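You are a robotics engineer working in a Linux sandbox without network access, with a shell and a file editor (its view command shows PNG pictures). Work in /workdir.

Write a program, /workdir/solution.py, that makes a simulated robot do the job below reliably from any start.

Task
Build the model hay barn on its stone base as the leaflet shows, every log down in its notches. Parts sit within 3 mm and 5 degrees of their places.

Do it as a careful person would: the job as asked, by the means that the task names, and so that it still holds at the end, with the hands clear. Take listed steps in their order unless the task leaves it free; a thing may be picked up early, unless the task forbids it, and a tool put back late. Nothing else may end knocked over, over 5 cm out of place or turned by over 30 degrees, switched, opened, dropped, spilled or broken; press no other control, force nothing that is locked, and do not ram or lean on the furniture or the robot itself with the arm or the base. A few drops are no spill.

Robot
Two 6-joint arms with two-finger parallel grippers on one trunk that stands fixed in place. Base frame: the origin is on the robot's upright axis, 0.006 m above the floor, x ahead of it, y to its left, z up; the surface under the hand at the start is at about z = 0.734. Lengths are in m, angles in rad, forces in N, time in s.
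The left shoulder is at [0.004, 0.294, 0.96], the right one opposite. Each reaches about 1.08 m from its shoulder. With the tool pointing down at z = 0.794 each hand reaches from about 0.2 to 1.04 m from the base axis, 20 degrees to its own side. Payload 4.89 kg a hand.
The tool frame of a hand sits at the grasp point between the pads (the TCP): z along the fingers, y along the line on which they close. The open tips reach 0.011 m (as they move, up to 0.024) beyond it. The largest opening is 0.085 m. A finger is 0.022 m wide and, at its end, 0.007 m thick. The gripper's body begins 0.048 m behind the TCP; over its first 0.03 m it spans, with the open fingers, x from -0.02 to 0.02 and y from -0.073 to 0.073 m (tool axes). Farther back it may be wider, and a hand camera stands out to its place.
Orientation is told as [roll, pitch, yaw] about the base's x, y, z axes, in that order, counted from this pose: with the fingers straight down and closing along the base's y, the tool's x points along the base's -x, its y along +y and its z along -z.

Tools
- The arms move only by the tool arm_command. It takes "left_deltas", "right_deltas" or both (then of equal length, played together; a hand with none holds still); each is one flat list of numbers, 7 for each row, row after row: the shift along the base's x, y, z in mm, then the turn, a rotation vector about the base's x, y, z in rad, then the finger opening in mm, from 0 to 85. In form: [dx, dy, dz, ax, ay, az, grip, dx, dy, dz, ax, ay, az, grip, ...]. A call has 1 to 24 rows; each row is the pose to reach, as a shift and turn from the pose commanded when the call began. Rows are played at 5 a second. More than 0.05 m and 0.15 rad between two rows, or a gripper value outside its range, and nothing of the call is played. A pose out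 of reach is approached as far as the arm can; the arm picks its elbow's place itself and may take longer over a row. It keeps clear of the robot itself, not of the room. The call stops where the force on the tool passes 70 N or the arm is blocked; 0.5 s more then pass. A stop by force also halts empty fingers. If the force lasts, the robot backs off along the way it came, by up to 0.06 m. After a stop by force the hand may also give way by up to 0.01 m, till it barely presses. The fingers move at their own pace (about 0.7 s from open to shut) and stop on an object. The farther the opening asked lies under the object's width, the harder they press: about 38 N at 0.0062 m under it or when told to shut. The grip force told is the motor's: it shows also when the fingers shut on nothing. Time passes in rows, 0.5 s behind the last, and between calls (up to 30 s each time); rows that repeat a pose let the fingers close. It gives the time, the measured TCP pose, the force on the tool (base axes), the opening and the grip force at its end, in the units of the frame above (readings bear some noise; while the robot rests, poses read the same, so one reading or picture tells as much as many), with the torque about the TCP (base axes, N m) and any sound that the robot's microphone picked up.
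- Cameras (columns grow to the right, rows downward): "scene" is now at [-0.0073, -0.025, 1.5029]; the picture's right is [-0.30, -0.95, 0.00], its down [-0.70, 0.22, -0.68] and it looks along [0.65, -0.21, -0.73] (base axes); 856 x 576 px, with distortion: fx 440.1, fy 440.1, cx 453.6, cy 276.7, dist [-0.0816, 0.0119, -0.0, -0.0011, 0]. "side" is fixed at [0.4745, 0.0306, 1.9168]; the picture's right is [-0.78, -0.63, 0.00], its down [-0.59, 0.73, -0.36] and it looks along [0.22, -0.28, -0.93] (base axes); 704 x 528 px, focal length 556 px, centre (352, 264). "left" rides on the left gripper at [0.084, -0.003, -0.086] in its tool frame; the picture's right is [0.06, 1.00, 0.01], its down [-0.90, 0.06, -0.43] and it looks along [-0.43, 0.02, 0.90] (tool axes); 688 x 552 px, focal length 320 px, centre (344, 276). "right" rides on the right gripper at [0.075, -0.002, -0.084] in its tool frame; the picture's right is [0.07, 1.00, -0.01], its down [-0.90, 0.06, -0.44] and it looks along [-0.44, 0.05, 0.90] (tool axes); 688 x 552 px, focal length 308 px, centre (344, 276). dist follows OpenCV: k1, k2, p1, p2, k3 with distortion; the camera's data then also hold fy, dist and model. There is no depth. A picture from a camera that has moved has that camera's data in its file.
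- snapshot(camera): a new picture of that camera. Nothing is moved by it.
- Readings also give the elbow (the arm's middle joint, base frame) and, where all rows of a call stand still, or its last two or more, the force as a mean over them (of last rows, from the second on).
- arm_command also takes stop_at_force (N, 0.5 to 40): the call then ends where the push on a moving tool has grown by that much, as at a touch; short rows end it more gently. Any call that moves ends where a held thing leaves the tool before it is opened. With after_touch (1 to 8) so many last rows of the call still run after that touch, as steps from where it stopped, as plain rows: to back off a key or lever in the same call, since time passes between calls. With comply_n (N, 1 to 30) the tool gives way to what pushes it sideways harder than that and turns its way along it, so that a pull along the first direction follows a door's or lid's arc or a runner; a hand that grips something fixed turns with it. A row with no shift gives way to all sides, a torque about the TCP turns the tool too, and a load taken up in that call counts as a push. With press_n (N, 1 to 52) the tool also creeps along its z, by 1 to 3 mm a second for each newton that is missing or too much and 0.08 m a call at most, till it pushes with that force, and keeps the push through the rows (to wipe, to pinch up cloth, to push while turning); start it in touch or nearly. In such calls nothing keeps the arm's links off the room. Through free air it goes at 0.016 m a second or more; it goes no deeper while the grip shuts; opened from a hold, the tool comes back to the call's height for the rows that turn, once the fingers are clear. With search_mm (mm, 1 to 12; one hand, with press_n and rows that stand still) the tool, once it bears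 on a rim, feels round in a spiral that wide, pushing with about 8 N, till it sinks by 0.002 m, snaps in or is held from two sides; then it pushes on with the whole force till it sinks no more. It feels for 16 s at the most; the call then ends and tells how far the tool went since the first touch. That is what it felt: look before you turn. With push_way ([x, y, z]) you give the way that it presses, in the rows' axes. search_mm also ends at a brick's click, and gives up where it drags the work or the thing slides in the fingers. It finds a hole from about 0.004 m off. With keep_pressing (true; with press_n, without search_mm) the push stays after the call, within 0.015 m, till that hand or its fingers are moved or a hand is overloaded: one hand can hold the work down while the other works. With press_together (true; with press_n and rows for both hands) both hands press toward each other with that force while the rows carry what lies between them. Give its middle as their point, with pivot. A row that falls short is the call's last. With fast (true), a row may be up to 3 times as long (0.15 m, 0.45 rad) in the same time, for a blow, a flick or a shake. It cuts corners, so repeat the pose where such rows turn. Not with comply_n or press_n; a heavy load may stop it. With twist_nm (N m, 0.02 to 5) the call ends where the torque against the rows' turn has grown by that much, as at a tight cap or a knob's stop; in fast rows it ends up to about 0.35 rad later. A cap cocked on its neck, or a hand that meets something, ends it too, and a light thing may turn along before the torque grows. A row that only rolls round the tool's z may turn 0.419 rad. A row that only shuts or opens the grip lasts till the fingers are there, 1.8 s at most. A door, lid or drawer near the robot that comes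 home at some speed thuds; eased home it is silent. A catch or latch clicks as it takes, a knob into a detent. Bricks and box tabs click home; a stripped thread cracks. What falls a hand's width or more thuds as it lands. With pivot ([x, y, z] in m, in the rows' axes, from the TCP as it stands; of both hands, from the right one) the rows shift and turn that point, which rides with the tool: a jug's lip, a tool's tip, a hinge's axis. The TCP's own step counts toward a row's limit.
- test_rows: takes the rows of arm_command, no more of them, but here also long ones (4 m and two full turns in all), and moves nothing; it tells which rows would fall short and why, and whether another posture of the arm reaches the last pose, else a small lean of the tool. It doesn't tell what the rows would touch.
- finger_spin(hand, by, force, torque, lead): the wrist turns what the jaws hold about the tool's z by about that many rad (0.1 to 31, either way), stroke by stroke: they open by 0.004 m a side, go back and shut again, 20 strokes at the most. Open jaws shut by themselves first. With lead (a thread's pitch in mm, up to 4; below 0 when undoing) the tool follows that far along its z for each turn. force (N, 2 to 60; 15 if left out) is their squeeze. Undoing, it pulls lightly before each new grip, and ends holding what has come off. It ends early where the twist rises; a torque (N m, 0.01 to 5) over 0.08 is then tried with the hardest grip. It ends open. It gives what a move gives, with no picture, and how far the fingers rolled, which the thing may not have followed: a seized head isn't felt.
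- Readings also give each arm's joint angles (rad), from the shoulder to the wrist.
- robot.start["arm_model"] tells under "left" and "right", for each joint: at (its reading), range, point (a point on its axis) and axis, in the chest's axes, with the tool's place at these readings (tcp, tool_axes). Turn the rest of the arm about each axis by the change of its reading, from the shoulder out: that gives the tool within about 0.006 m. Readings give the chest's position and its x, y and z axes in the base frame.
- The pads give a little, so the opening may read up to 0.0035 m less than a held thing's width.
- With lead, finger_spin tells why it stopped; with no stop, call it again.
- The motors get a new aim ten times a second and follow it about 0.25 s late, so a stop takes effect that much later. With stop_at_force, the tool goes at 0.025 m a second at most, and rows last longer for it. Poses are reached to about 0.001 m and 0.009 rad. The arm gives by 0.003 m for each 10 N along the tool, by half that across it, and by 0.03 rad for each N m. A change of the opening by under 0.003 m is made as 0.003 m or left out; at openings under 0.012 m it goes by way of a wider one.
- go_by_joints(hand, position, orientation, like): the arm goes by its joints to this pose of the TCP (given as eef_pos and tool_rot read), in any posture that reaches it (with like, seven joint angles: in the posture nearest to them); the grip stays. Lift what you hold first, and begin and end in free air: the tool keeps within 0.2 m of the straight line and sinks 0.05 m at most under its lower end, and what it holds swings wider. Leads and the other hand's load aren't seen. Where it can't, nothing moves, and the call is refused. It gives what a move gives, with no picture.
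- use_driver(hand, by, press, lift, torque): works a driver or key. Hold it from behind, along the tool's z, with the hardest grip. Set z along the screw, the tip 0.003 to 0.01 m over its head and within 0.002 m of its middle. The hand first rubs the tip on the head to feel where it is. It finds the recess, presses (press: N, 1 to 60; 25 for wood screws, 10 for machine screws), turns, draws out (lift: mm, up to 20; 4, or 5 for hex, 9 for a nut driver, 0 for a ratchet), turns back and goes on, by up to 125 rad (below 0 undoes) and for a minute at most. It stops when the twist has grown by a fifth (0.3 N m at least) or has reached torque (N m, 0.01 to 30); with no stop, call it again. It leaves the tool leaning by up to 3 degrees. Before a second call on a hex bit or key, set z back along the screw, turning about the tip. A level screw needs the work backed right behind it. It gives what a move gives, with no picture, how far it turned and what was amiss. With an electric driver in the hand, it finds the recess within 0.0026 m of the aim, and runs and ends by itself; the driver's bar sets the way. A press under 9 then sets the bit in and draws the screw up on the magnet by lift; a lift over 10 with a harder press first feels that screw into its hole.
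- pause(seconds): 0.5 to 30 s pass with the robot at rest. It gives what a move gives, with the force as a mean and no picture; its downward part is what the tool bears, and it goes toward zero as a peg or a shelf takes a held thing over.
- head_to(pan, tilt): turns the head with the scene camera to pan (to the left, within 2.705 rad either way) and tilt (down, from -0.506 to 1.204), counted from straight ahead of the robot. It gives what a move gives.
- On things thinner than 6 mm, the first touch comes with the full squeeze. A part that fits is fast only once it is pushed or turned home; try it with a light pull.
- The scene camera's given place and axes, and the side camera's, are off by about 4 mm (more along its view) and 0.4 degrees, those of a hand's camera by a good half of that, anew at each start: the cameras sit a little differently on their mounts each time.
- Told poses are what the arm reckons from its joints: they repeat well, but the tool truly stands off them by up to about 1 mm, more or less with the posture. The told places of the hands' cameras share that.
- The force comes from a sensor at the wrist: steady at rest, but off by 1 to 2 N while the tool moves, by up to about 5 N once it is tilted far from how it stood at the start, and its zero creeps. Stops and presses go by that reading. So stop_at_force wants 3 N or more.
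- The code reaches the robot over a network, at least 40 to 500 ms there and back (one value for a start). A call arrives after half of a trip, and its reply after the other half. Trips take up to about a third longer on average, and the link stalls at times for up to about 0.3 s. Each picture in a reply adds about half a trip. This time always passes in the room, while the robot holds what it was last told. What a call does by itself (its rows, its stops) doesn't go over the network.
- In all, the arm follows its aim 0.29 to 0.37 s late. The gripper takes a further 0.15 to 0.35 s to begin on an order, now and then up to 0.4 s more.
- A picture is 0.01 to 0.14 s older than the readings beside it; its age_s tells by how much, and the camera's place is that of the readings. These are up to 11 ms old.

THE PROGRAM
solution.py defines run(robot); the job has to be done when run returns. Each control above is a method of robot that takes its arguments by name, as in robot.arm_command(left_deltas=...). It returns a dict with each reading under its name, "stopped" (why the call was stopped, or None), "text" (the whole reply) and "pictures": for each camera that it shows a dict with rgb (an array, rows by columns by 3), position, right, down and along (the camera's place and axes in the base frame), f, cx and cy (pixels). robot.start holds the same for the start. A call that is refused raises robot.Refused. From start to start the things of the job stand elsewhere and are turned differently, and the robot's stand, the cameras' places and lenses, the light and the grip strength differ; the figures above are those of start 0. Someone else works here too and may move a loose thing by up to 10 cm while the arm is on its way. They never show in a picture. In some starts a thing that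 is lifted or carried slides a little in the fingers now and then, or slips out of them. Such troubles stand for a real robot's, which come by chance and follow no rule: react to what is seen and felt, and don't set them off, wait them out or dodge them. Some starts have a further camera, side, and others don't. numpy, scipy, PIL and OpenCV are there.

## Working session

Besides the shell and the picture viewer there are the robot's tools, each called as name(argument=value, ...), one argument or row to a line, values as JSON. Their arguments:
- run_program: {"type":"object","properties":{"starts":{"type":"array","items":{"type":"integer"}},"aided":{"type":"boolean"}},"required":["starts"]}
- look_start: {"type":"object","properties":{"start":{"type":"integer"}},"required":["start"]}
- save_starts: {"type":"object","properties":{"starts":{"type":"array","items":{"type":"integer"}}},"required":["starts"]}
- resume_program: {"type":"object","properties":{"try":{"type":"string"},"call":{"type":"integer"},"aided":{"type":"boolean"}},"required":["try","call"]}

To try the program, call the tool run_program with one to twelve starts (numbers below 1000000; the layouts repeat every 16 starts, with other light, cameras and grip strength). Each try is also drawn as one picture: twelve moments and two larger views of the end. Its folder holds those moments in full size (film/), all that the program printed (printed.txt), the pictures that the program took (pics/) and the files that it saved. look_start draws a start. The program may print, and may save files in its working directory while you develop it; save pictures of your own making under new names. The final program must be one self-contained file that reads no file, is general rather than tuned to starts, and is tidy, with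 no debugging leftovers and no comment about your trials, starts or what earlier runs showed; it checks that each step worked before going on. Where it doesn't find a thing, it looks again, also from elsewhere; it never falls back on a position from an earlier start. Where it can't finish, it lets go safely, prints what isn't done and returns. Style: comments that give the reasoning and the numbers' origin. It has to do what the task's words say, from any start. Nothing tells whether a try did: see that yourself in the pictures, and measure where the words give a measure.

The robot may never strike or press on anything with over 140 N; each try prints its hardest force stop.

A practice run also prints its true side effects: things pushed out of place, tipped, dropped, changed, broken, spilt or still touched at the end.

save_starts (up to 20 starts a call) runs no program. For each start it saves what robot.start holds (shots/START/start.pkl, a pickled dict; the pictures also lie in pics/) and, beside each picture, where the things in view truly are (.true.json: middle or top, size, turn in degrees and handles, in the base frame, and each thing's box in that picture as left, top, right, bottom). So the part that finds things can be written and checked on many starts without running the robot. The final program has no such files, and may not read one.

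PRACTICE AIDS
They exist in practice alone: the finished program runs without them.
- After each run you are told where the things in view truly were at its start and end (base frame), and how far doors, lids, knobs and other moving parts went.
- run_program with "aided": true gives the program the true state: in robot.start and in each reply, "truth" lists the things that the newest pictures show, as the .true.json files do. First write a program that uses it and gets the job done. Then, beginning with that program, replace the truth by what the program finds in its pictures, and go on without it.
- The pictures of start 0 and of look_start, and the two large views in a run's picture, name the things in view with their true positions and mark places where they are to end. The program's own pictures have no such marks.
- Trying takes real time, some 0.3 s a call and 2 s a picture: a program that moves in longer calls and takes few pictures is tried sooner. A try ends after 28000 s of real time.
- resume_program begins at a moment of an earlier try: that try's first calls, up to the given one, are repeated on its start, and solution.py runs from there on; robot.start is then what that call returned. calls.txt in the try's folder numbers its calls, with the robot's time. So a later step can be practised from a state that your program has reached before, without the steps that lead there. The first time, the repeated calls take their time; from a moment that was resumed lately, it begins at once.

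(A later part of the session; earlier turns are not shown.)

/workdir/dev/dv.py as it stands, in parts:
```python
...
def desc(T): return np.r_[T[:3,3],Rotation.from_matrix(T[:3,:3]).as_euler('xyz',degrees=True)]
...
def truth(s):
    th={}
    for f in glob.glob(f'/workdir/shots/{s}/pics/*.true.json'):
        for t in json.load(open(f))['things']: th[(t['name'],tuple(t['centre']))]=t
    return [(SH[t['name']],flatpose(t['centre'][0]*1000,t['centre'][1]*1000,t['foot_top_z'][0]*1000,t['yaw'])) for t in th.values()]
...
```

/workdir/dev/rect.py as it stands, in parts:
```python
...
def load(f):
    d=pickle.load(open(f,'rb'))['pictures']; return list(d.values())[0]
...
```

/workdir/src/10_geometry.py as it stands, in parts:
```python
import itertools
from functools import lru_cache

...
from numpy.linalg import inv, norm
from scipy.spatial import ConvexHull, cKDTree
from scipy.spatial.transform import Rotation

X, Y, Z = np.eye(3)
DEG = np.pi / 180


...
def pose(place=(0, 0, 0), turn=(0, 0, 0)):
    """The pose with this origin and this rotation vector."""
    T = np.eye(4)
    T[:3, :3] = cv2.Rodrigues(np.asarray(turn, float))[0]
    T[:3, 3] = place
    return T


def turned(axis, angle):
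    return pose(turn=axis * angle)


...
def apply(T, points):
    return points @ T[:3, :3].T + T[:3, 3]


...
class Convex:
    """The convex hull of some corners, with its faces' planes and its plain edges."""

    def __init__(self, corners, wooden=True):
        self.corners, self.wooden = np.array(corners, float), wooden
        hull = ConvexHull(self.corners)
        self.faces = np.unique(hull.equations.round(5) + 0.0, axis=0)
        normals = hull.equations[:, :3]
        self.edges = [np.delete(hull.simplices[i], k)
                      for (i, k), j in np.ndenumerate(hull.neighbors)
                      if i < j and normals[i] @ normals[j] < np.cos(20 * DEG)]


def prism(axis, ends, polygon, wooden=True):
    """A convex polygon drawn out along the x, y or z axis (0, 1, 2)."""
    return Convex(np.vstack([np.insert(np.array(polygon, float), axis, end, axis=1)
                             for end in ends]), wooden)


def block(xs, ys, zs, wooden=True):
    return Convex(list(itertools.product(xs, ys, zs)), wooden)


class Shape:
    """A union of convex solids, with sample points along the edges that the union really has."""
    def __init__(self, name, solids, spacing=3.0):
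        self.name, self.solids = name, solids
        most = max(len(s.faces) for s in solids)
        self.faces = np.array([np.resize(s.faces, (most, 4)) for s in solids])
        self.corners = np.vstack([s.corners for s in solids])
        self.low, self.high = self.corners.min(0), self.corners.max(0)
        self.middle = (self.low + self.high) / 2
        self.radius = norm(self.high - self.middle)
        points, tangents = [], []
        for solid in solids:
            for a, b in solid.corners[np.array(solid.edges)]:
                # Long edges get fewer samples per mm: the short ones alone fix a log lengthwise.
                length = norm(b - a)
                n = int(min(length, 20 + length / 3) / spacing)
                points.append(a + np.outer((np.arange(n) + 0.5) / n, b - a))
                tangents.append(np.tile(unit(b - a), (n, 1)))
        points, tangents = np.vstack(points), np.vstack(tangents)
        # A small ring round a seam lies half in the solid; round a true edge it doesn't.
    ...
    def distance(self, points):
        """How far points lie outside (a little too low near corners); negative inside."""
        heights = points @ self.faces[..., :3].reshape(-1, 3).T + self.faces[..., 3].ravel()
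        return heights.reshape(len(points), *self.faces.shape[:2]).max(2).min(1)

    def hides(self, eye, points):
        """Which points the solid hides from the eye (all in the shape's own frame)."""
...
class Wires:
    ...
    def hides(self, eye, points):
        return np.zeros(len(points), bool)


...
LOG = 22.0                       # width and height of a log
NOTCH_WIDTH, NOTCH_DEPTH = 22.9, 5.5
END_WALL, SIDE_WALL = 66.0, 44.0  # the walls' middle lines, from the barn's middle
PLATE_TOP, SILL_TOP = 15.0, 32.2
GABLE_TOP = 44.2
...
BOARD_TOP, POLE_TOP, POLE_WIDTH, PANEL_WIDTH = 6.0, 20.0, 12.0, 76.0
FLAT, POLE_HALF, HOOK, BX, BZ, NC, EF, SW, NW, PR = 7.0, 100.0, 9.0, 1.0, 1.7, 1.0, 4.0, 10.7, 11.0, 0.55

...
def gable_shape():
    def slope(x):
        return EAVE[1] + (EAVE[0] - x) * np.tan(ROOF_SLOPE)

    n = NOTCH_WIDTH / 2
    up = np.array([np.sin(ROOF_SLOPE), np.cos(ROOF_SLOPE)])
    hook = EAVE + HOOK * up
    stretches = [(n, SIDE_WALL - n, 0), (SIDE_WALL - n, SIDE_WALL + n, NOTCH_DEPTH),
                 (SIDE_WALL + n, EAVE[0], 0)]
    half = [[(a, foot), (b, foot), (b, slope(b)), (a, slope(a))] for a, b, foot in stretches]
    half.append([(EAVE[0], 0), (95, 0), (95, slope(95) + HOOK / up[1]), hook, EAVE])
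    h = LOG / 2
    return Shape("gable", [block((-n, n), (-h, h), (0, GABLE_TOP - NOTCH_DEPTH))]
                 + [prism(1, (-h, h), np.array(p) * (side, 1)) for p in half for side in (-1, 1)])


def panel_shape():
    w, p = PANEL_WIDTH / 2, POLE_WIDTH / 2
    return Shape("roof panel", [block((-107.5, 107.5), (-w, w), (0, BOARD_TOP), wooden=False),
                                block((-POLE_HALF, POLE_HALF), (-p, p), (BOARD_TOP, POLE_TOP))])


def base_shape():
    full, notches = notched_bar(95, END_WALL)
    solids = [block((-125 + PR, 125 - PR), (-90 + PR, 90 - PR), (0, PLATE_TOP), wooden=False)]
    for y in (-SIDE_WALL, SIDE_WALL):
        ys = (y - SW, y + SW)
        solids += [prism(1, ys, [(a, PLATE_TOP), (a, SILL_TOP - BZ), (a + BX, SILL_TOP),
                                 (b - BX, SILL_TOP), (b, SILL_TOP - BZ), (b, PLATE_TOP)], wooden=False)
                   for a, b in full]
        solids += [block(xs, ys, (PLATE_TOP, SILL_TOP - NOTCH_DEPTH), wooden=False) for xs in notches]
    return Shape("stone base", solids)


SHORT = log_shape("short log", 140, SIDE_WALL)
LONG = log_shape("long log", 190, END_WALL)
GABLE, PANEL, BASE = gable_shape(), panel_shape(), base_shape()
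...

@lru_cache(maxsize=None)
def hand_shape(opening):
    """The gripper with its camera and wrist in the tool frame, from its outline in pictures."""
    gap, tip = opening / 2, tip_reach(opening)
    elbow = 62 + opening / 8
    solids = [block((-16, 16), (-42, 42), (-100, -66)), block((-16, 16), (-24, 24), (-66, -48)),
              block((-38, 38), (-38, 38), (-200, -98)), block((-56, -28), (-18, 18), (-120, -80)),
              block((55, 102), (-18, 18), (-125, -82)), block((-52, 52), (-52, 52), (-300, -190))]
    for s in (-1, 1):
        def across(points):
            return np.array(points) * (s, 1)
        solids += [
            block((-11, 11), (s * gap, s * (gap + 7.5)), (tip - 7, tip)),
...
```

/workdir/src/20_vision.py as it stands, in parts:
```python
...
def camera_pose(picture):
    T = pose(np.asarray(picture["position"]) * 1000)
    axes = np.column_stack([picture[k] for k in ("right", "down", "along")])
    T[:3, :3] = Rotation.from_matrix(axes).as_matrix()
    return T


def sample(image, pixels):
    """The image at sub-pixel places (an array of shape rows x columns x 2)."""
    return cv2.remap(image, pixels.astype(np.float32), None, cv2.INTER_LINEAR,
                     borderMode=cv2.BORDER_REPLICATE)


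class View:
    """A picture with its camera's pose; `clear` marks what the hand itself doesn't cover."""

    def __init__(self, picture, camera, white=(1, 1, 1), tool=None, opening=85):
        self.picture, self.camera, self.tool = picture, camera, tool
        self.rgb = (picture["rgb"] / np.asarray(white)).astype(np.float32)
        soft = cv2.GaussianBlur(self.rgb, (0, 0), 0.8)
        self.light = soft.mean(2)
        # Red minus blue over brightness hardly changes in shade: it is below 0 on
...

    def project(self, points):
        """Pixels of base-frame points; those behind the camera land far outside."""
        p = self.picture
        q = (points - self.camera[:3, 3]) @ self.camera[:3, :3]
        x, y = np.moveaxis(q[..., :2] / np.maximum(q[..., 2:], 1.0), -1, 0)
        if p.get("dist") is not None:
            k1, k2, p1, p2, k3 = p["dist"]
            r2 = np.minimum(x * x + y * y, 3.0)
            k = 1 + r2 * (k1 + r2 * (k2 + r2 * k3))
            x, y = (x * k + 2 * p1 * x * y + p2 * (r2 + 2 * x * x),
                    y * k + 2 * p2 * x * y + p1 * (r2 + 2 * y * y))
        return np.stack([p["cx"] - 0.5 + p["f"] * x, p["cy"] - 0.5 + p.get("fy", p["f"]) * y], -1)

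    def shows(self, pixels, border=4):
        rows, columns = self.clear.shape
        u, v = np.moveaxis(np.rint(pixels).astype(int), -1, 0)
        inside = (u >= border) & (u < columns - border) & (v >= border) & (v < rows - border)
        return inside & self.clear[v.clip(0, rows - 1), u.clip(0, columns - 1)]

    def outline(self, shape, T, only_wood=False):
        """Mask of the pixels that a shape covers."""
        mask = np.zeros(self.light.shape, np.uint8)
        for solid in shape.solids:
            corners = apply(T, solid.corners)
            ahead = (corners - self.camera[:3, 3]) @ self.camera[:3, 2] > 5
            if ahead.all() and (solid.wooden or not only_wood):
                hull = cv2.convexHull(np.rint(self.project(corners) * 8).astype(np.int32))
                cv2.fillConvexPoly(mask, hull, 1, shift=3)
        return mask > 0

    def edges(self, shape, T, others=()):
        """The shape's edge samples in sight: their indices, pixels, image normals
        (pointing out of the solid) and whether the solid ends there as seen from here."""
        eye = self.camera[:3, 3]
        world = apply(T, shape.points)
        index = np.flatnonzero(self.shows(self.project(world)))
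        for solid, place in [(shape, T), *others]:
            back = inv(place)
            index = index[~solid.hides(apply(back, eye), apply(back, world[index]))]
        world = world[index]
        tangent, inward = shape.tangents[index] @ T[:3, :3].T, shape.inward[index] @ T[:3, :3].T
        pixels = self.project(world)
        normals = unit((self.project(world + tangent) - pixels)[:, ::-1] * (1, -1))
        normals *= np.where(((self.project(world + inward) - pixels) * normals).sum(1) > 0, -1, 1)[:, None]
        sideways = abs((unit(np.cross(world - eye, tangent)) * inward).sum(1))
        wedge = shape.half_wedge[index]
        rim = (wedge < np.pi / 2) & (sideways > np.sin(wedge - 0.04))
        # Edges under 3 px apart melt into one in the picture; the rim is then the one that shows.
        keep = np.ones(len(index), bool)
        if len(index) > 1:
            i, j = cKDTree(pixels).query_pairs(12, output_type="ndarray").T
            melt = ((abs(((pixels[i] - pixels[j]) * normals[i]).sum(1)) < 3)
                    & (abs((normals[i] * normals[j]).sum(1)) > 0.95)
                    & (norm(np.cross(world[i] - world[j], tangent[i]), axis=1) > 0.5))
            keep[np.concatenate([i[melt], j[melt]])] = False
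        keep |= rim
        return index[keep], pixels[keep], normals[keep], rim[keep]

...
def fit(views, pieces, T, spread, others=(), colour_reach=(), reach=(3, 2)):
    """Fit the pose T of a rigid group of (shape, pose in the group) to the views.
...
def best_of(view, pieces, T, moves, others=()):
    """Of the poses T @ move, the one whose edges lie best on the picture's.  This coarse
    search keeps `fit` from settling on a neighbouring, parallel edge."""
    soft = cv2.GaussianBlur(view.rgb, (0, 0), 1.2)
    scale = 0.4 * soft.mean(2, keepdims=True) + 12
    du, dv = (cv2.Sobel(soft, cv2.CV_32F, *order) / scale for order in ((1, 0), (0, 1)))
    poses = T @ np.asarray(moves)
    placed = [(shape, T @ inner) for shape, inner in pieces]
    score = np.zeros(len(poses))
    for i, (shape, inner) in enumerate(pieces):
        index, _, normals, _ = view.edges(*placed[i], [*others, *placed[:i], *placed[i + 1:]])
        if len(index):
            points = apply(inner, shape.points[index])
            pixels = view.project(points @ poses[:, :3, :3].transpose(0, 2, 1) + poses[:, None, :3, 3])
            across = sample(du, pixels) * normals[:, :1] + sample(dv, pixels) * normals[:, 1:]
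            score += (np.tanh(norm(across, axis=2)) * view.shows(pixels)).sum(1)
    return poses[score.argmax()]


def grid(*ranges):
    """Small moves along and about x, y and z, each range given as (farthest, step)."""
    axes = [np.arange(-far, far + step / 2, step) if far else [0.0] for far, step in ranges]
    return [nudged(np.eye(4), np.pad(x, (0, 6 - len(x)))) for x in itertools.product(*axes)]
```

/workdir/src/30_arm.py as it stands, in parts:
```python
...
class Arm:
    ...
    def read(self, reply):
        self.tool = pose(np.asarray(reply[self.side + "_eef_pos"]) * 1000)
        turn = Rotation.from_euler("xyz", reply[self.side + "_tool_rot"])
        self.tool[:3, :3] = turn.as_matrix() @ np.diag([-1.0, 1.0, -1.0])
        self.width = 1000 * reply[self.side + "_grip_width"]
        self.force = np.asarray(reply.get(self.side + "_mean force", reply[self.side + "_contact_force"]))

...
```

View /workdir/v/a.png

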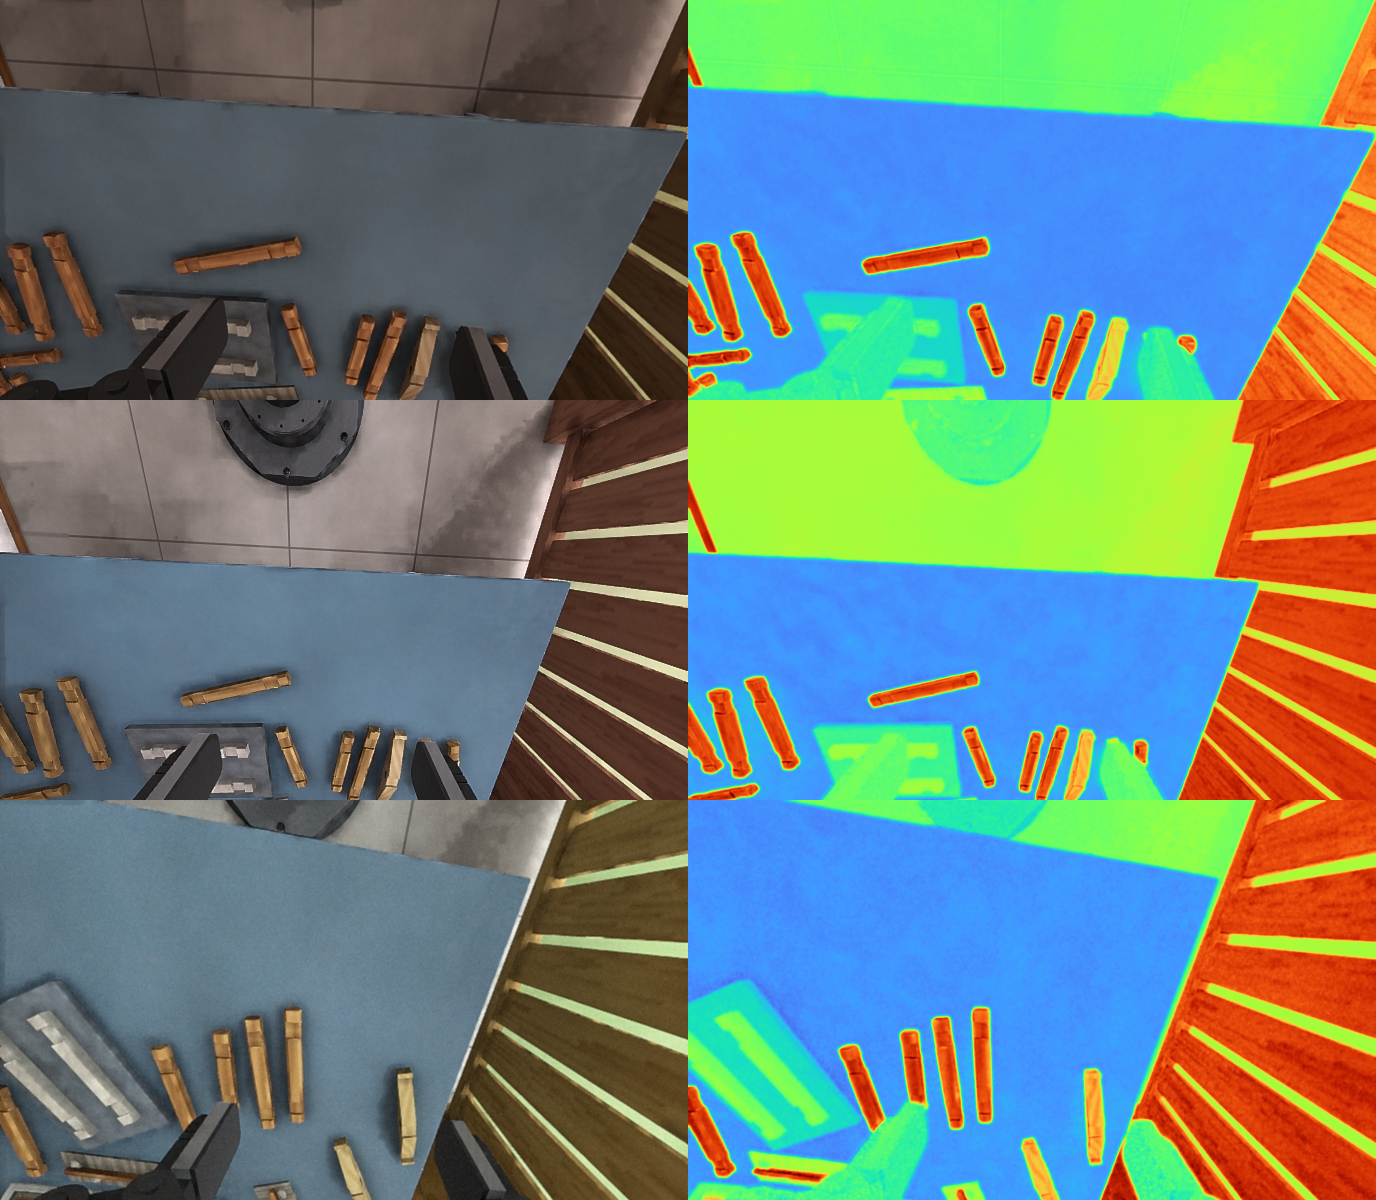

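```bash
cd /workdir && python - <<'EOF'
import re
s=open('src/10_geometry.py').read()
s=s.replace('''X, Y, Z = np.eye(3)
''','''X, Y, Z = np.eye(3)
SAME = np.eye(4)
''')
s=s.replace('''    """The convex hull of some corners, with its faces' planes and its plain edges."""

    def __init__(self, corners, wooden=True):
        self.corners, self.wooden = np.array(corners, float), wooden''','''    """The convex hull of some corners, with its faces' planes and its plain edges.
    Its warmth is its colour on the scale that View uses."""

    def __init__(self, corners, warmth=1.0):
        self.corners, self.warmth = np.array(corners, float), warmth''')
s=s.replace("def prism(axis, ends, polygon, wooden=True)","def prism(axis, ends, polygon, warmth=1.0)").replace("for end in ends]), wooden)","for end in ends]), warmth)")
s=s.replace("def block(xs, ys, zs, wooden=True)","def block(xs, ys, zs, warmth=1.0)").replace("product(xs, ys, zs)), wooden)","product(xs, ys, zs)), warmth)")
s=s.replace("(0, BOARD_TOP), wooden=False)","(0, BOARD_TOP), GREY)").replace("(0, PLATE_TOP), wooden=False)","(0, PLATE_TOP), SLATE)").replace("wooden=False)","GREY)")
s=s.replace("(0, GABLE_TOP - NOTCH_DEPTH))]","(0, GABLE_TOP - NOTCH_DEPTH), PALE_WOOD)]").replace("np.array(p) * (side, 1)) for p in half","np.array(p) * (side, 1), PALE_WOOD)\n                    for p in half")
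s=s.replace("FLAT, POLE_HALF","SLATE, GREY, PALE_WOOD = 0.2, 0.42, 0.76   # warmth, where the table has 0 and a log 1\nFLAT, POLE_HALF",1)
s=s.replace('''        self.radius = norm(self.high - self.middle)
''','''        self.radius = norm(self.high - self.middle)
        self.half_length = self.high[0]
''')
open('src/10_geometry.py','w').write(s)
s=open('src/20_vision.py').read()
a=s.index('class View:');b=s.index('    def project(')
s=s[:a]+'''def grown(mask, pixels):
    return cv2.dilate(mask.astype(np.uint8), np.ones((2 * pixels + 1,) * 2, np.uint8)) > 0


def largest_patch(mask):
    count, labels, stats, _ = cv2.connectedComponentsWithStats(mask.astype(np.uint8))
    return labels == 1 + stats[1:, cv2.CC_STAT_AREA].argmax() if count > 1 else mask


class View:
    """A picture with its camera's pose; `clear` marks what the hand itself doesn't cover."""

    def __init__(self, picture, camera, colours=((1, 1, 1), 0.33), tool=None, opening=85):
        self.picture, self.camera, self.tool, self.eye = picture, camera, tool, camera[:3, 3]
        table_colour, log_warmth = colours
        self.rgb = (picture["rgb"] * np.mean(table_colour) / table_colour).astype(np.float32)
        soft = cv2.GaussianBlur(self.rgb, (0, 0), 0.8)
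        self.light = soft.mean(2)
        # Red minus blue over brightness hardly changes in shade.  It is scaled
        # to 0 on the blue table and 1 on a log, whatever the light and the camera.
        self.warmth = (soft[..., 0] - soft[..., 2]) / (3 * self.light + 20) / float(log_warmth)
        self.clear = np.ones(self.light.shape, bool)
        if tool is not None:
            self.clear = ~grown(self.paint([(hand_shape(round(opening)), tool)]) > 0, 3)

    @cached_property
    def gradients(self):
        soft = cv2.GaussianBlur(self.rgb, (0, 0), 1.2)
        scale = 0.4 * soft.mean(2, keepdims=True) + 12
        return [cv2.Sobel(soft, cv2.CV_32F, *order) / scale for order in ((1, 0), (0, 1))]

    def colours(self, cells):
        """The table's colour and the logs' warmth in this camera, from a grid of
        points on the table top: most show the bare table, the warmest show logs."""
        pixels = self.project(cells)
        rgb = sample(cv2.blur(self.picture["rgb"], (3, 3)), pixels)[self.shows(pixels)].astype(float)
        coolness = rgb[:, 2] / (rgb[:, 0] + 5)
        table = np.median(rgb[coolness >= np.percentile(coolness, 35)], axis=0)
        rgb *= table.mean() / table
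        warmth = (rgb[:, 0] - rgb[:, 2]) / (rgb.sum(1) + 20)
        wood = warmth[warmth > 0.2]
        return table, np.percentile(wood, 70) if len(wood) > 200 else 0.33

'''+s[b:]
a=s.index('    def outline(');b=s.index('    def edges(')
s=s[:a]+'''    def paint(self, things):
        """The warmth that these (shape, pose) pairs would give each pixel."""
        image = np.zeros_like(self.light)
        for shape, T in things:
            for solid in shape.solids:
                corners = apply(T, solid.corners)
                if ((corners - self.eye) @ self.camera[:3, 2] > 5).all():
                    hull = cv2.convexHull(np.rint(self.project(corners) * 8).astype(np.int32))
                    cv2.fillConvexPoly(image, hull, solid.warmth, shift=3)
        return image

'''+s[b:]
s=s.replace('''        eye = self.camera[:3, 3]
        world = apply(T, shape.points)''','''        world = apply(T, shape.points)''').replace("apply(back, eye)","apply(back, self.eye)").replace("world - eye","world - self.eye").replace("(points - self.camera[:3, 3]) @","(points - self.eye) @")
s=s.replace('''    soft = cv2.GaussianBlur(view.rgb, (0, 0), 1.2)
    scale = 0.4 * soft.mean(2, keepdims=True) + 12
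    du, dv = (cv2.Sobel(soft, cv2.CV_32F, *order) / scale for order in ((1, 0), (0, 1)))
    poses = T @ np.asarray(moves)
''','''    du, dv = view.gradients
    poses = T @ moves
''')
a=s.index('def grid(')
s=s[:a]+'''@lru_cache(maxsize=None)
def grid(*ranges):
    """Small moves along and about x, y and z, each range given as (farthest, step)."""
    axes = [np.arange(-far, far + step / 2, step) for far, step in ranges]
    x = np.array(list(itertools.product(*axes, *[[0.0]] * (6 - len(axes)))))
    moves = np.tile(SAME, (len(x), 1, 1))
    moves[:, :3, 3], moves[:, :3, :3] = x[:, :3], Rotation.from_rotvec(x[:, 3:]).as_matrix()
    return moves


FIXED = (0, 1)   # a range of grid that doesn't move
'''
open('src/20_vision.py','w').write(s)
s=open('src/10_geometry.py').read().replace("from functools import lru_cache","from functools import cached_property, lru_cache");open('src/10_geometry.py','w').write(s)
s=open('src/30_arm.py').read().replace("np.eye(4)","SAME");open('src/30_arm.py','w').write(s)
EOF
cat > src/40_table.py <<'EOF'


# --------------------------------------------------------------------------
# What lies where on the table
# --------------------------------------------------------------------------

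TOLD_HEIGHT = 734.0   # good for a first look only: the true height is measured on the base
CELL = 2.5            # the spacing of the grids that are laid over the table top


def plane_grid(T, low, high):
    """Points in the x-y plane of pose T, as an array of shape rows x columns x 3."""
    x, y = np.meshgrid(*(np.arange(a, b, CELL) for a, b in zip(low, high)), indexing="ij")
    return apply(T, np.stack([x, y, 0 * x], -1))


def profile(points, angle, half_range):
    """How many points lie at each distance along a level direction, and these distances."""
    counts, bounds = np.histogram(points[:, :2] @ (np.cos(angle), np.sin(angle)),
                                  int(2 * half_range / CELL), (-half_range, half_range))
    return gaussian_filter1d(counts.astype(float), 1.0), bounds[:-1] + CELL / 2


def strongest_bar(points):
    """A level pose along the narrow strip that holds the most of these points."""
    middle = points.mean(0)
    strips = []
    for angle in np.arange(0.5, 180, 2) * DEG:
        counts, offsets = profile(points - middle, angle + np.pi / 2, 300)
        contrast = gaussian_filter1d(counts, 2) - 0.6 * gaussian_filter1d(counts, 7)
        strips.append((contrast.max(), angle, offsets[contrast.argmax()]))
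    _, angle, offset = max(strips)
    T = pose(middle, Z * angle) @ pose(Y * offset)
    local = apply(inv(T), points)
    along = np.sort(local[abs(local[:, 1]) < 8, 0])
    run = max(np.split(along, np.flatnonzero(np.diff(along) > 8) + 1), key=len)
    return T @ pose(X * (run[0] + run[-1]) / 2), (run[-1] - run[0]) / 2


class Part:
    """A loose part; `grain` is the mm per pixel of the picture that placed it."""

    def __init__(self, shape, T, grain):
        self.shape, self.T, self.grain = shape, T, grain
        self.middle = apply(T, shape.middle)

    def overlaps(self, other):
        spine = apply(self.T, self.shape.middle + np.outer(np.linspace(-1, 1, 15), X * self.shape.half_length))
        slack = 3 * max(self.grain, other.grain) + 3
        return (other.shape.distance(apply(inv(other.T), spine)) < slack).mean() > 0.4


class Table:
    """The table top, the leaflet, the barn as far as it is built, and the loose parts."""

    def __init__(self, picture):
        camera = camera_pose(picture)
        level = pose(Z * TOLD_HEIGHT)
        view = View(picture, camera, View(picture, camera).colours(plane_grid(level, (450, -500), (950, 300))))
        self.find_top(view, plane_grid(level, (200, -1200), (1600, 1000)))
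        self.find_leaflet(view)
        self.head_colours = view.colours(self.cells)
        self.barn, self.built, self.loose = None, [(BASE, SAME)], []

    @property
    def cells(self):
        return plane_grid(self.top, self.low, self.high)

    @property
    def height(self):
        return self.top[2, 3]

    def find_top(self, view, cells):
        """The top's edges are where the count of blue cells jumps, which it
        does most sharply when counting square to them."""
        pixels = view.project(cells)
        blue = cells[view.shows(pixels) & (abs(sample(view.warmth, pixels)) < 0.12)]

        def jumps(angle):
            counts, distances = profile(blue, angle, 1800)
            return gaussian_filter1d(counts, 2, order=1), distances

        angle = max(np.arange(-30, 30, 0.5) * DEG, key=lambda a: np.ptp(jumps(a)[0]))
        self.top = pose(Z * TOLD_HEIGHT, Z * angle)
        self.low, self.high = np.transpose([distances[[jump.argmax(), jump.argmin()]]
                                            for jump, distances in (jumps(angle), jumps(angle + np.pi / 2))])

    def find_leaflet(self, view):
        """The leaflet is the big white patch.  With the wall behind the table it is kept as an obstacle."""
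        cells = self.cells
        pixels = view.project(cells)
        light, warmth = sample(view.light, pixels), sample(view.warmth, pixels)
        white = (light > 1.15 * np.median(light)) & (abs(warmth - GREY) < 0.2)
        patch = apply(inv(self.top), cells[largest_patch(grown(~grown(~white, 1), 3))])
        foot = patch[:, 0].min() + 2 * CELL
        near = patch[patch[:, 0] < foot + 60, 1]
        # It leans back by over 15 degrees; counting on 12 leaves some room.
        card = prism(1, (near.min(), near.max()), [(foot, 0), (foot + 64, 300), (foot + 200, 300), (foot + 200, 0)])
        wall = block((self.high[0], self.high[0] + 100), (self.low[1], self.high[1]), (0, 600))
        self.backdrop = Shape("leaflet and wall", [card, wall], spacing=10.0)

    def find_base(self, view):
        """Roughly where the base lies: its two sills are light grey bars on a dark plate."""
        cells = self.cells + Z * (SILL_TOP - 3)
        pixels = view.project(cells)
        light = np.log(sample(view.light, pixels) + 10)
        bars = cv2.morphologyEx(light, cv2.MORPH_TOPHAT, np.ones((17, 17), np.uint8)).clip(0, 0.5)
        bars *= (abs(sample(view.warmth, pixels) - 0.37) < 0.17) & ~self.behind_leaflet(view, cells)
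        found = []
        for angle in np.arange(0, 180, 3) * DEG:
            x, y, _ = abs(plane_grid(turned(Z, -angle), (-150, -150), (151, 151))).transpose(2, 0, 1)
            pattern = ((x < 95) & (abs(y - SIDE_WALL) < LOG / 2)) - 0.3 * ((x < 120) & (y < 85))
            score = cv2.filter2D(bars, -1, pattern, borderType=cv2.BORDER_CONSTANT)
            found.append((score.max(), angle, score.argmax()))
        _, angle, cell = max(found)
        T = self.top @ turned(Z, angle)
        T[:2, 3] = cells.reshape(-1, 3)[cell, :2]
        return T

    def behind_leaflet(self, view, cells):
        back = inv(self.top)
        return self.backdrop.hides(apply(back, view.eye), apply(back, cells.reshape(-1, 3))).reshape(cells.shape[:-1])

    def standing(self):
        """The barn's pieces as (shape, pose in the base frame)."""
        return [(shape, self.barn @ inner) for shape, inner in self.built]

    def observe(self, view, held=()):
        """Bring the list of loose parts up to date with a picture."""
        fixed = [*self.standing(), *held]
        open_view = view.clear & ~grown(view.paint(fixed) > 0, 2)

        def grain(shape, T):
            ray = apply(T, shape.middle) - view.eye
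            return (ray @ ray) / abs(ray[2]) / view.picture["f"]

        def ends_in_sight(shape, T):
            # With an end hidden, a long log could pass for a short one.
            ends = apply(T, shape.middle + np.outer([-1.12, -0.9, 0.9, 1.12], X * shape.half_length))
            hidden = any(s.hides(apply(inv(P), view.eye), apply(inv(P), ends)).any() for s, P in fixed)
            return view.shows(view.project(ends)).all() and not hidden

        def gone(part):
            slack = int(3 * max(part.grain / grain(part.shape, part.T), 1)) + 1
            seen = open_view & (view.paint([(part.shape, part.T)]) > 0)
            bare = seen & ~grown((view.warmth > 0.25) | ~open_view, slack)
            return bare.sum() > max(0.15 * seen.sum(), 30)

        self.loose = [part for part in self.loose if not gone(part)]
        # What this picture shows about as well as any before, or better, is found anew.
        stale = [p for p in self.loose if ends_in_sight(p.shape, p.T) and grain(p.shape, p.T) < max(p.grain, 1.2)]
        self.loose = [part for part in self.loose if part not in stale]
        open_view &= ~grown(view.paint([(p.shape, p.T) for p in self.loose]) > 0, 1)
        cells = self.cells + Z * 14
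        pixels = view.project(cells)
        wood = view.shows(pixels) & (sample(view.warmth * open_view, pixels) > 0.56)
        wood[wood] = ~self.behind_leaflet(view, cells[wood])
        while (patch := largest_patch(wood)).sum() * CELL ** 2 > 700:
            seed, half_length = strongest_bar(cells[patch])
            wood &= (abs(apply(inv(seed), cells))[..., :2] > (half_length + 3, 11)).any(2)
            if half_length < 35:
                continue
            seed[2, 3] = self.height
            shape, T, sure = identify(view, seed, open_view, fixed + [(p.shape, p.T) for p in self.loose])
            if sure:
                open_view &= view.paint([(shape, T)]) == 0
                wood &= sample(1.0 * grown(~open_view, 2), pixels) < 0.5
                part = Part(shape, T, grain(shape, T))
                if ends_in_sight(shape, T) and not any(part.overlaps(p) for p in self.loose):
                    self.loose.append(part)
        self.loose += [old for old in stale if not any(old.overlaps(p) for p in self.loose)]


RESTING = [(shape, SAME) for shape in (SHORT, LONG, GABLE, PANEL)]


def identify(view, seed, open_view, others):
    """Which part, lying about along `seed`, explains the picture best:
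    its shape, its pose, and whether the picture really bears it out."""
    tried = []
    for shape, rest in RESTING:
        pieces = [(shape, rest)]
        T = best_of(view, pieces, seed, grid((36, 3), (8, 2), FIXED, FIXED, FIXED, (3 * DEG, 1.5 * DEG)), others)
        T, support = fit([view], pieces, T, (8, 4, 0.7, 0.003, 0.003, 0.05), others, colour_reach=(8, 4))
        expected = view.paint([(shape, T @ rest)])
        inside = open_view & (expected > 0)
        seen, expected = view.warmth[inside], expected[inside]
        gain = np.sum(seen - abs(seen - expected) - 1.0 * (seen < 0.15))
        # Wood where a panel has its grey board is some other part.
        gain -= np.sum(seen > expected + 0.35)
        share = gain / (expected.sum() + 1)
        tried.append((gain * (0.5 + support), shape, T @ rest, support > 0.5 and share > 0.55, support, share))
    if DEBUG: print(' | '.join(f"{t[1].name[:5]} {t[0]:.0f} {t[4]:.2f} {t[5]:.2f}" for t in sorted(tried, key=lambda t: -t[0])), seed[:2, 3].round())
    return max(tried, key=lambda t: t[0])[1:4]
DEBUG = False
EOF
sed -i 's/^from scipy.spatial import ConvexHull/from scipy.ndimage import gaussian_filter1d\nfrom scipy.spatial import ConvexHull/' src/10_geometry.py
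cat >> dev/dv.py <<'EOF'
COL={'short log':(255,0,0),'long log':(0,0,255),'gable':(0,255,0),'roof panel':(255,0,255)}
def drawmap(view,tb,scale=1):
    im=cv2.resize(view.picture['rgb'][...,::-1],None,fx=scale,fy=scale,interpolation=cv2.INTER_CUBIC)
    for sh,T in [(p.shape,p.T) for p in tb.loose]+tb.standing()+[(tb.backdrop,tb.top)]:
        for q in view.edges(sh,T)[1]: cv2.circle(im,tuple(np.rint((q+.5)*scale-.5).astype(int).tolist()),0,COL.get(sh.name,(0,255,255)),-1)
    c=tb.cells
    for q in view.project(np.vstack([c[0],c[-1],c[:,0],c[:,-1]]))[::3].clip(-1e4,1e4): cv2.circle(im,tuple(np.rint(q*scale).astype(int).tolist()),1,(255,255,255),-1)
    return im
def score(tb,th):
    miss=[];err=[0];used=[]
    for sh,T in th:
        if sh is BASE: continue
        c=[p for p in tb.loose if p.shape is sh and norm(p.T[:2,3]-T[:2,3])<25]
        if c: err.append(norm(c[0].T[:2,3]-T[:2,3]));used.append(c[0])
        else: miss.append((sh.name,T[:2,3].round().tolist()))
    return f"n {[sum(p.shape is s for p in tb.loose) for s in (SHORT,LONG,GABLE,PANEL)]} err med {np.median(err):.1f} max {max(err):.1f} miss {miss}"
EOF
cat > dev/t9.py <<'EOF'
exec(open('/workdir/dev/dv.py').read())
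ims=[]
DEBUG=len(sys.argv)>1
for f in sorted(glob.glob('runs/*%s/survey.pkl'%(sys.argv[1] if DEBUG else ''))):
    s=int(f.split('start')[1].split('/')[0]);sv=pickle.load(open(f,'rb'));th=truth(s%16)
    t0=time.time();p=sv[-1]['picture'];tb=Table(p);v=View(p,camera_pose(p),tb.head_colours)
    B=tb.find_base(v);Bt=[T for sh,T in th if sh is BASE][0]
    print(s,'base',desc(inv(Bt)@B),tb.high-tb.low,tb.backdrop.solids[0].corners[[0,4],:2].ravel(),tb.head_colours,time.time()-t0)
    tb.barn=Bt;tb.top[2,3]=Bt[2,3]
    t0=time.time();tb.observe(v);print('  head',score(tb,th),round(time.time()-t0,1));ims.append(drawmap(v,tb,2)[200:900,200:1400])
    col={}
    for d in sv[:-1]:
        if d['side'] not in col: col[d['side']]=View(d['picture'],d['camera'],tool=d['tool'],opening=d['opening']).colours(tb.cells)
        v=View(d['picture'],d['camera'],col[d['side']],d['tool'],d['opening'])
        t0=time.time();tb.observe(v);print('  ',d['side'],score(tb,th),round(time.time()-t0,1))
ims=(ims*4)[:4]
cv2.imwrite('v/a.png',cv2.resize(np.vstack([np.hstack(ims[i:i+2]) for i in (0,2)]),None,fx=.8,fy=.8,interpolation=cv2.INTER_AREA))
EOF
python dev/t9.py
```

```text
101 base [ -11.13   -4.41   -3.      0.      0.   -179.5 ] [ 845. 1185.] [1093.75 -291.25 1093.75  153.75] (array([82., 87., 90.]), np.float64(0.3216751935525659)) 0.7274036407470703
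  head n [6, 7, 5, 2] err med 13.3 max 18.4 miss [] 5.3
   left n [5, 7, 6, 2] err med 11.5 max 16.0 miss [('short log', [1070.0, -456.0])] 1.8
   left n [5, 7, 6, 2] err med 1.2 max 16.0 miss [('short log', [1070.0, -456.0])] 0.6
   right n [5, 7, 6, 2] err med 0.8 max 16.0 miss [('short log', [1070.0, -456.0])] 1.4
   right n [6, 7, 6, 2] err med 0.6 max 14.7 miss [] 2.3
   right n [6, 7, 6, 2] err med 0.6 max 1.2 miss [] 1.1
   right n [6, 7, 6, 2] err med 0.6 max 1.2 miss [] 0.0
108 base [ -2.88  -0.06   2.     0.     0.   179.  ] [ 842.5 1180. ] [1048.75 -301.25 1048.75  146.25] (array([ 67.,  85., 106.]), np.float64(0.3679776067270047)) 0.9767642021179199
  head n [6, 11, 2, 2] err med 2.2 max 3.8 miss [] 4.7
   left n [6, 11, 2, 2] err med 2.2 max 3.4 miss [] 1.4
   left n [6, 11, 2, 2] err med 1.9 max 3.4 miss [] 0.5
   right n [6, 11, 2, 2] err med 1.2 max 3.4 miss [] 1.7
   right n [6, 10, 3, 2] err med 1.3 max 2.5 miss [('long log', [1025.0, -420.0])] 1.6
   right n [6, 10, 3, 2] err med 1.3 max 2.5 miss [] 0.7
   right n [6, 10, 3, 2] err med 1.0 max 2.3 miss [] 0.6
111 base [-10.01  17.55 -14.     0.     0.   178.  ] [ 862.5 1212.5] [1078.75 -403.75 1078.75   51.25] (array([103., 116., 118.]), np.float64(0.32690893938944887)) 0.7744691371917725
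  head n [4, 7, 5, 2] err med 8.2 max 10.3 miss [('short log', [838.0, -385.0]), ('short log', [1025.0, -462.0])] 5.4
   left n [4, 6, 5, 2] err med 7.0 max 9.1 miss [('short log', [838.0, -385.0]), ('short log', [1025.0, -462.0]), ('long log', [640.0, -116.0])] 1.3
   left n [4, 6, 6, 2] err med 7.0 max 9.1 miss [('short log', [838.0, -385.0]), ('short log', [1025.0, -462.0]), ('long log', [640.0, -116.0])] 0.6
   right n [4, 7, 6, 2] err med 1.6 max 9.1 miss [('short log', [838.0, -385.0]), ('short log', [1025.0, -462.0])] 2.7
   right n [6, 7, 6, 2] err med 1.2 max 7.0 miss [] 2.3
   right n [6, 7, 6, 2] err med 0.7 max 1.7 miss [] 1.6
   right n [6, 7, 6, 2] err med 0.6 max 1.7 miss [] 0.5
113 base [  4.58   6.43  -4.     0.     0.   180.  ] [ 852.5 1195. ] [ 981.25 -323.75  981.25  128.75] (array([ 78.,  94., 122.]), np.float64(0.32457246550079555)) 1.09279203414917
  head n [5, 8, 5, 2] err med 2.9 max 5.3 miss [('short log', [1025.0, -280.0])] 5.0
   left n [6, 8, 5, 2] err med 3.0 max 5.3 miss [] 1.1
   left n [6, 8, 5, 2] err med 3.0 max 5.3 miss [] 1.5
   right n [6, 8, 5, 2] err med 1.3 max 5.3 miss [] 1.4
   right n [6, 8, 5, 2] err med 0.8 max 2.1 miss [] 1.8
   right n [6, 8, 5, 2] err med 0.8 max 2.1 miss [] 0.9
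   right n [6, 8, 5, 2] err med 0.8 max 2.1 miss [] 0.4
```

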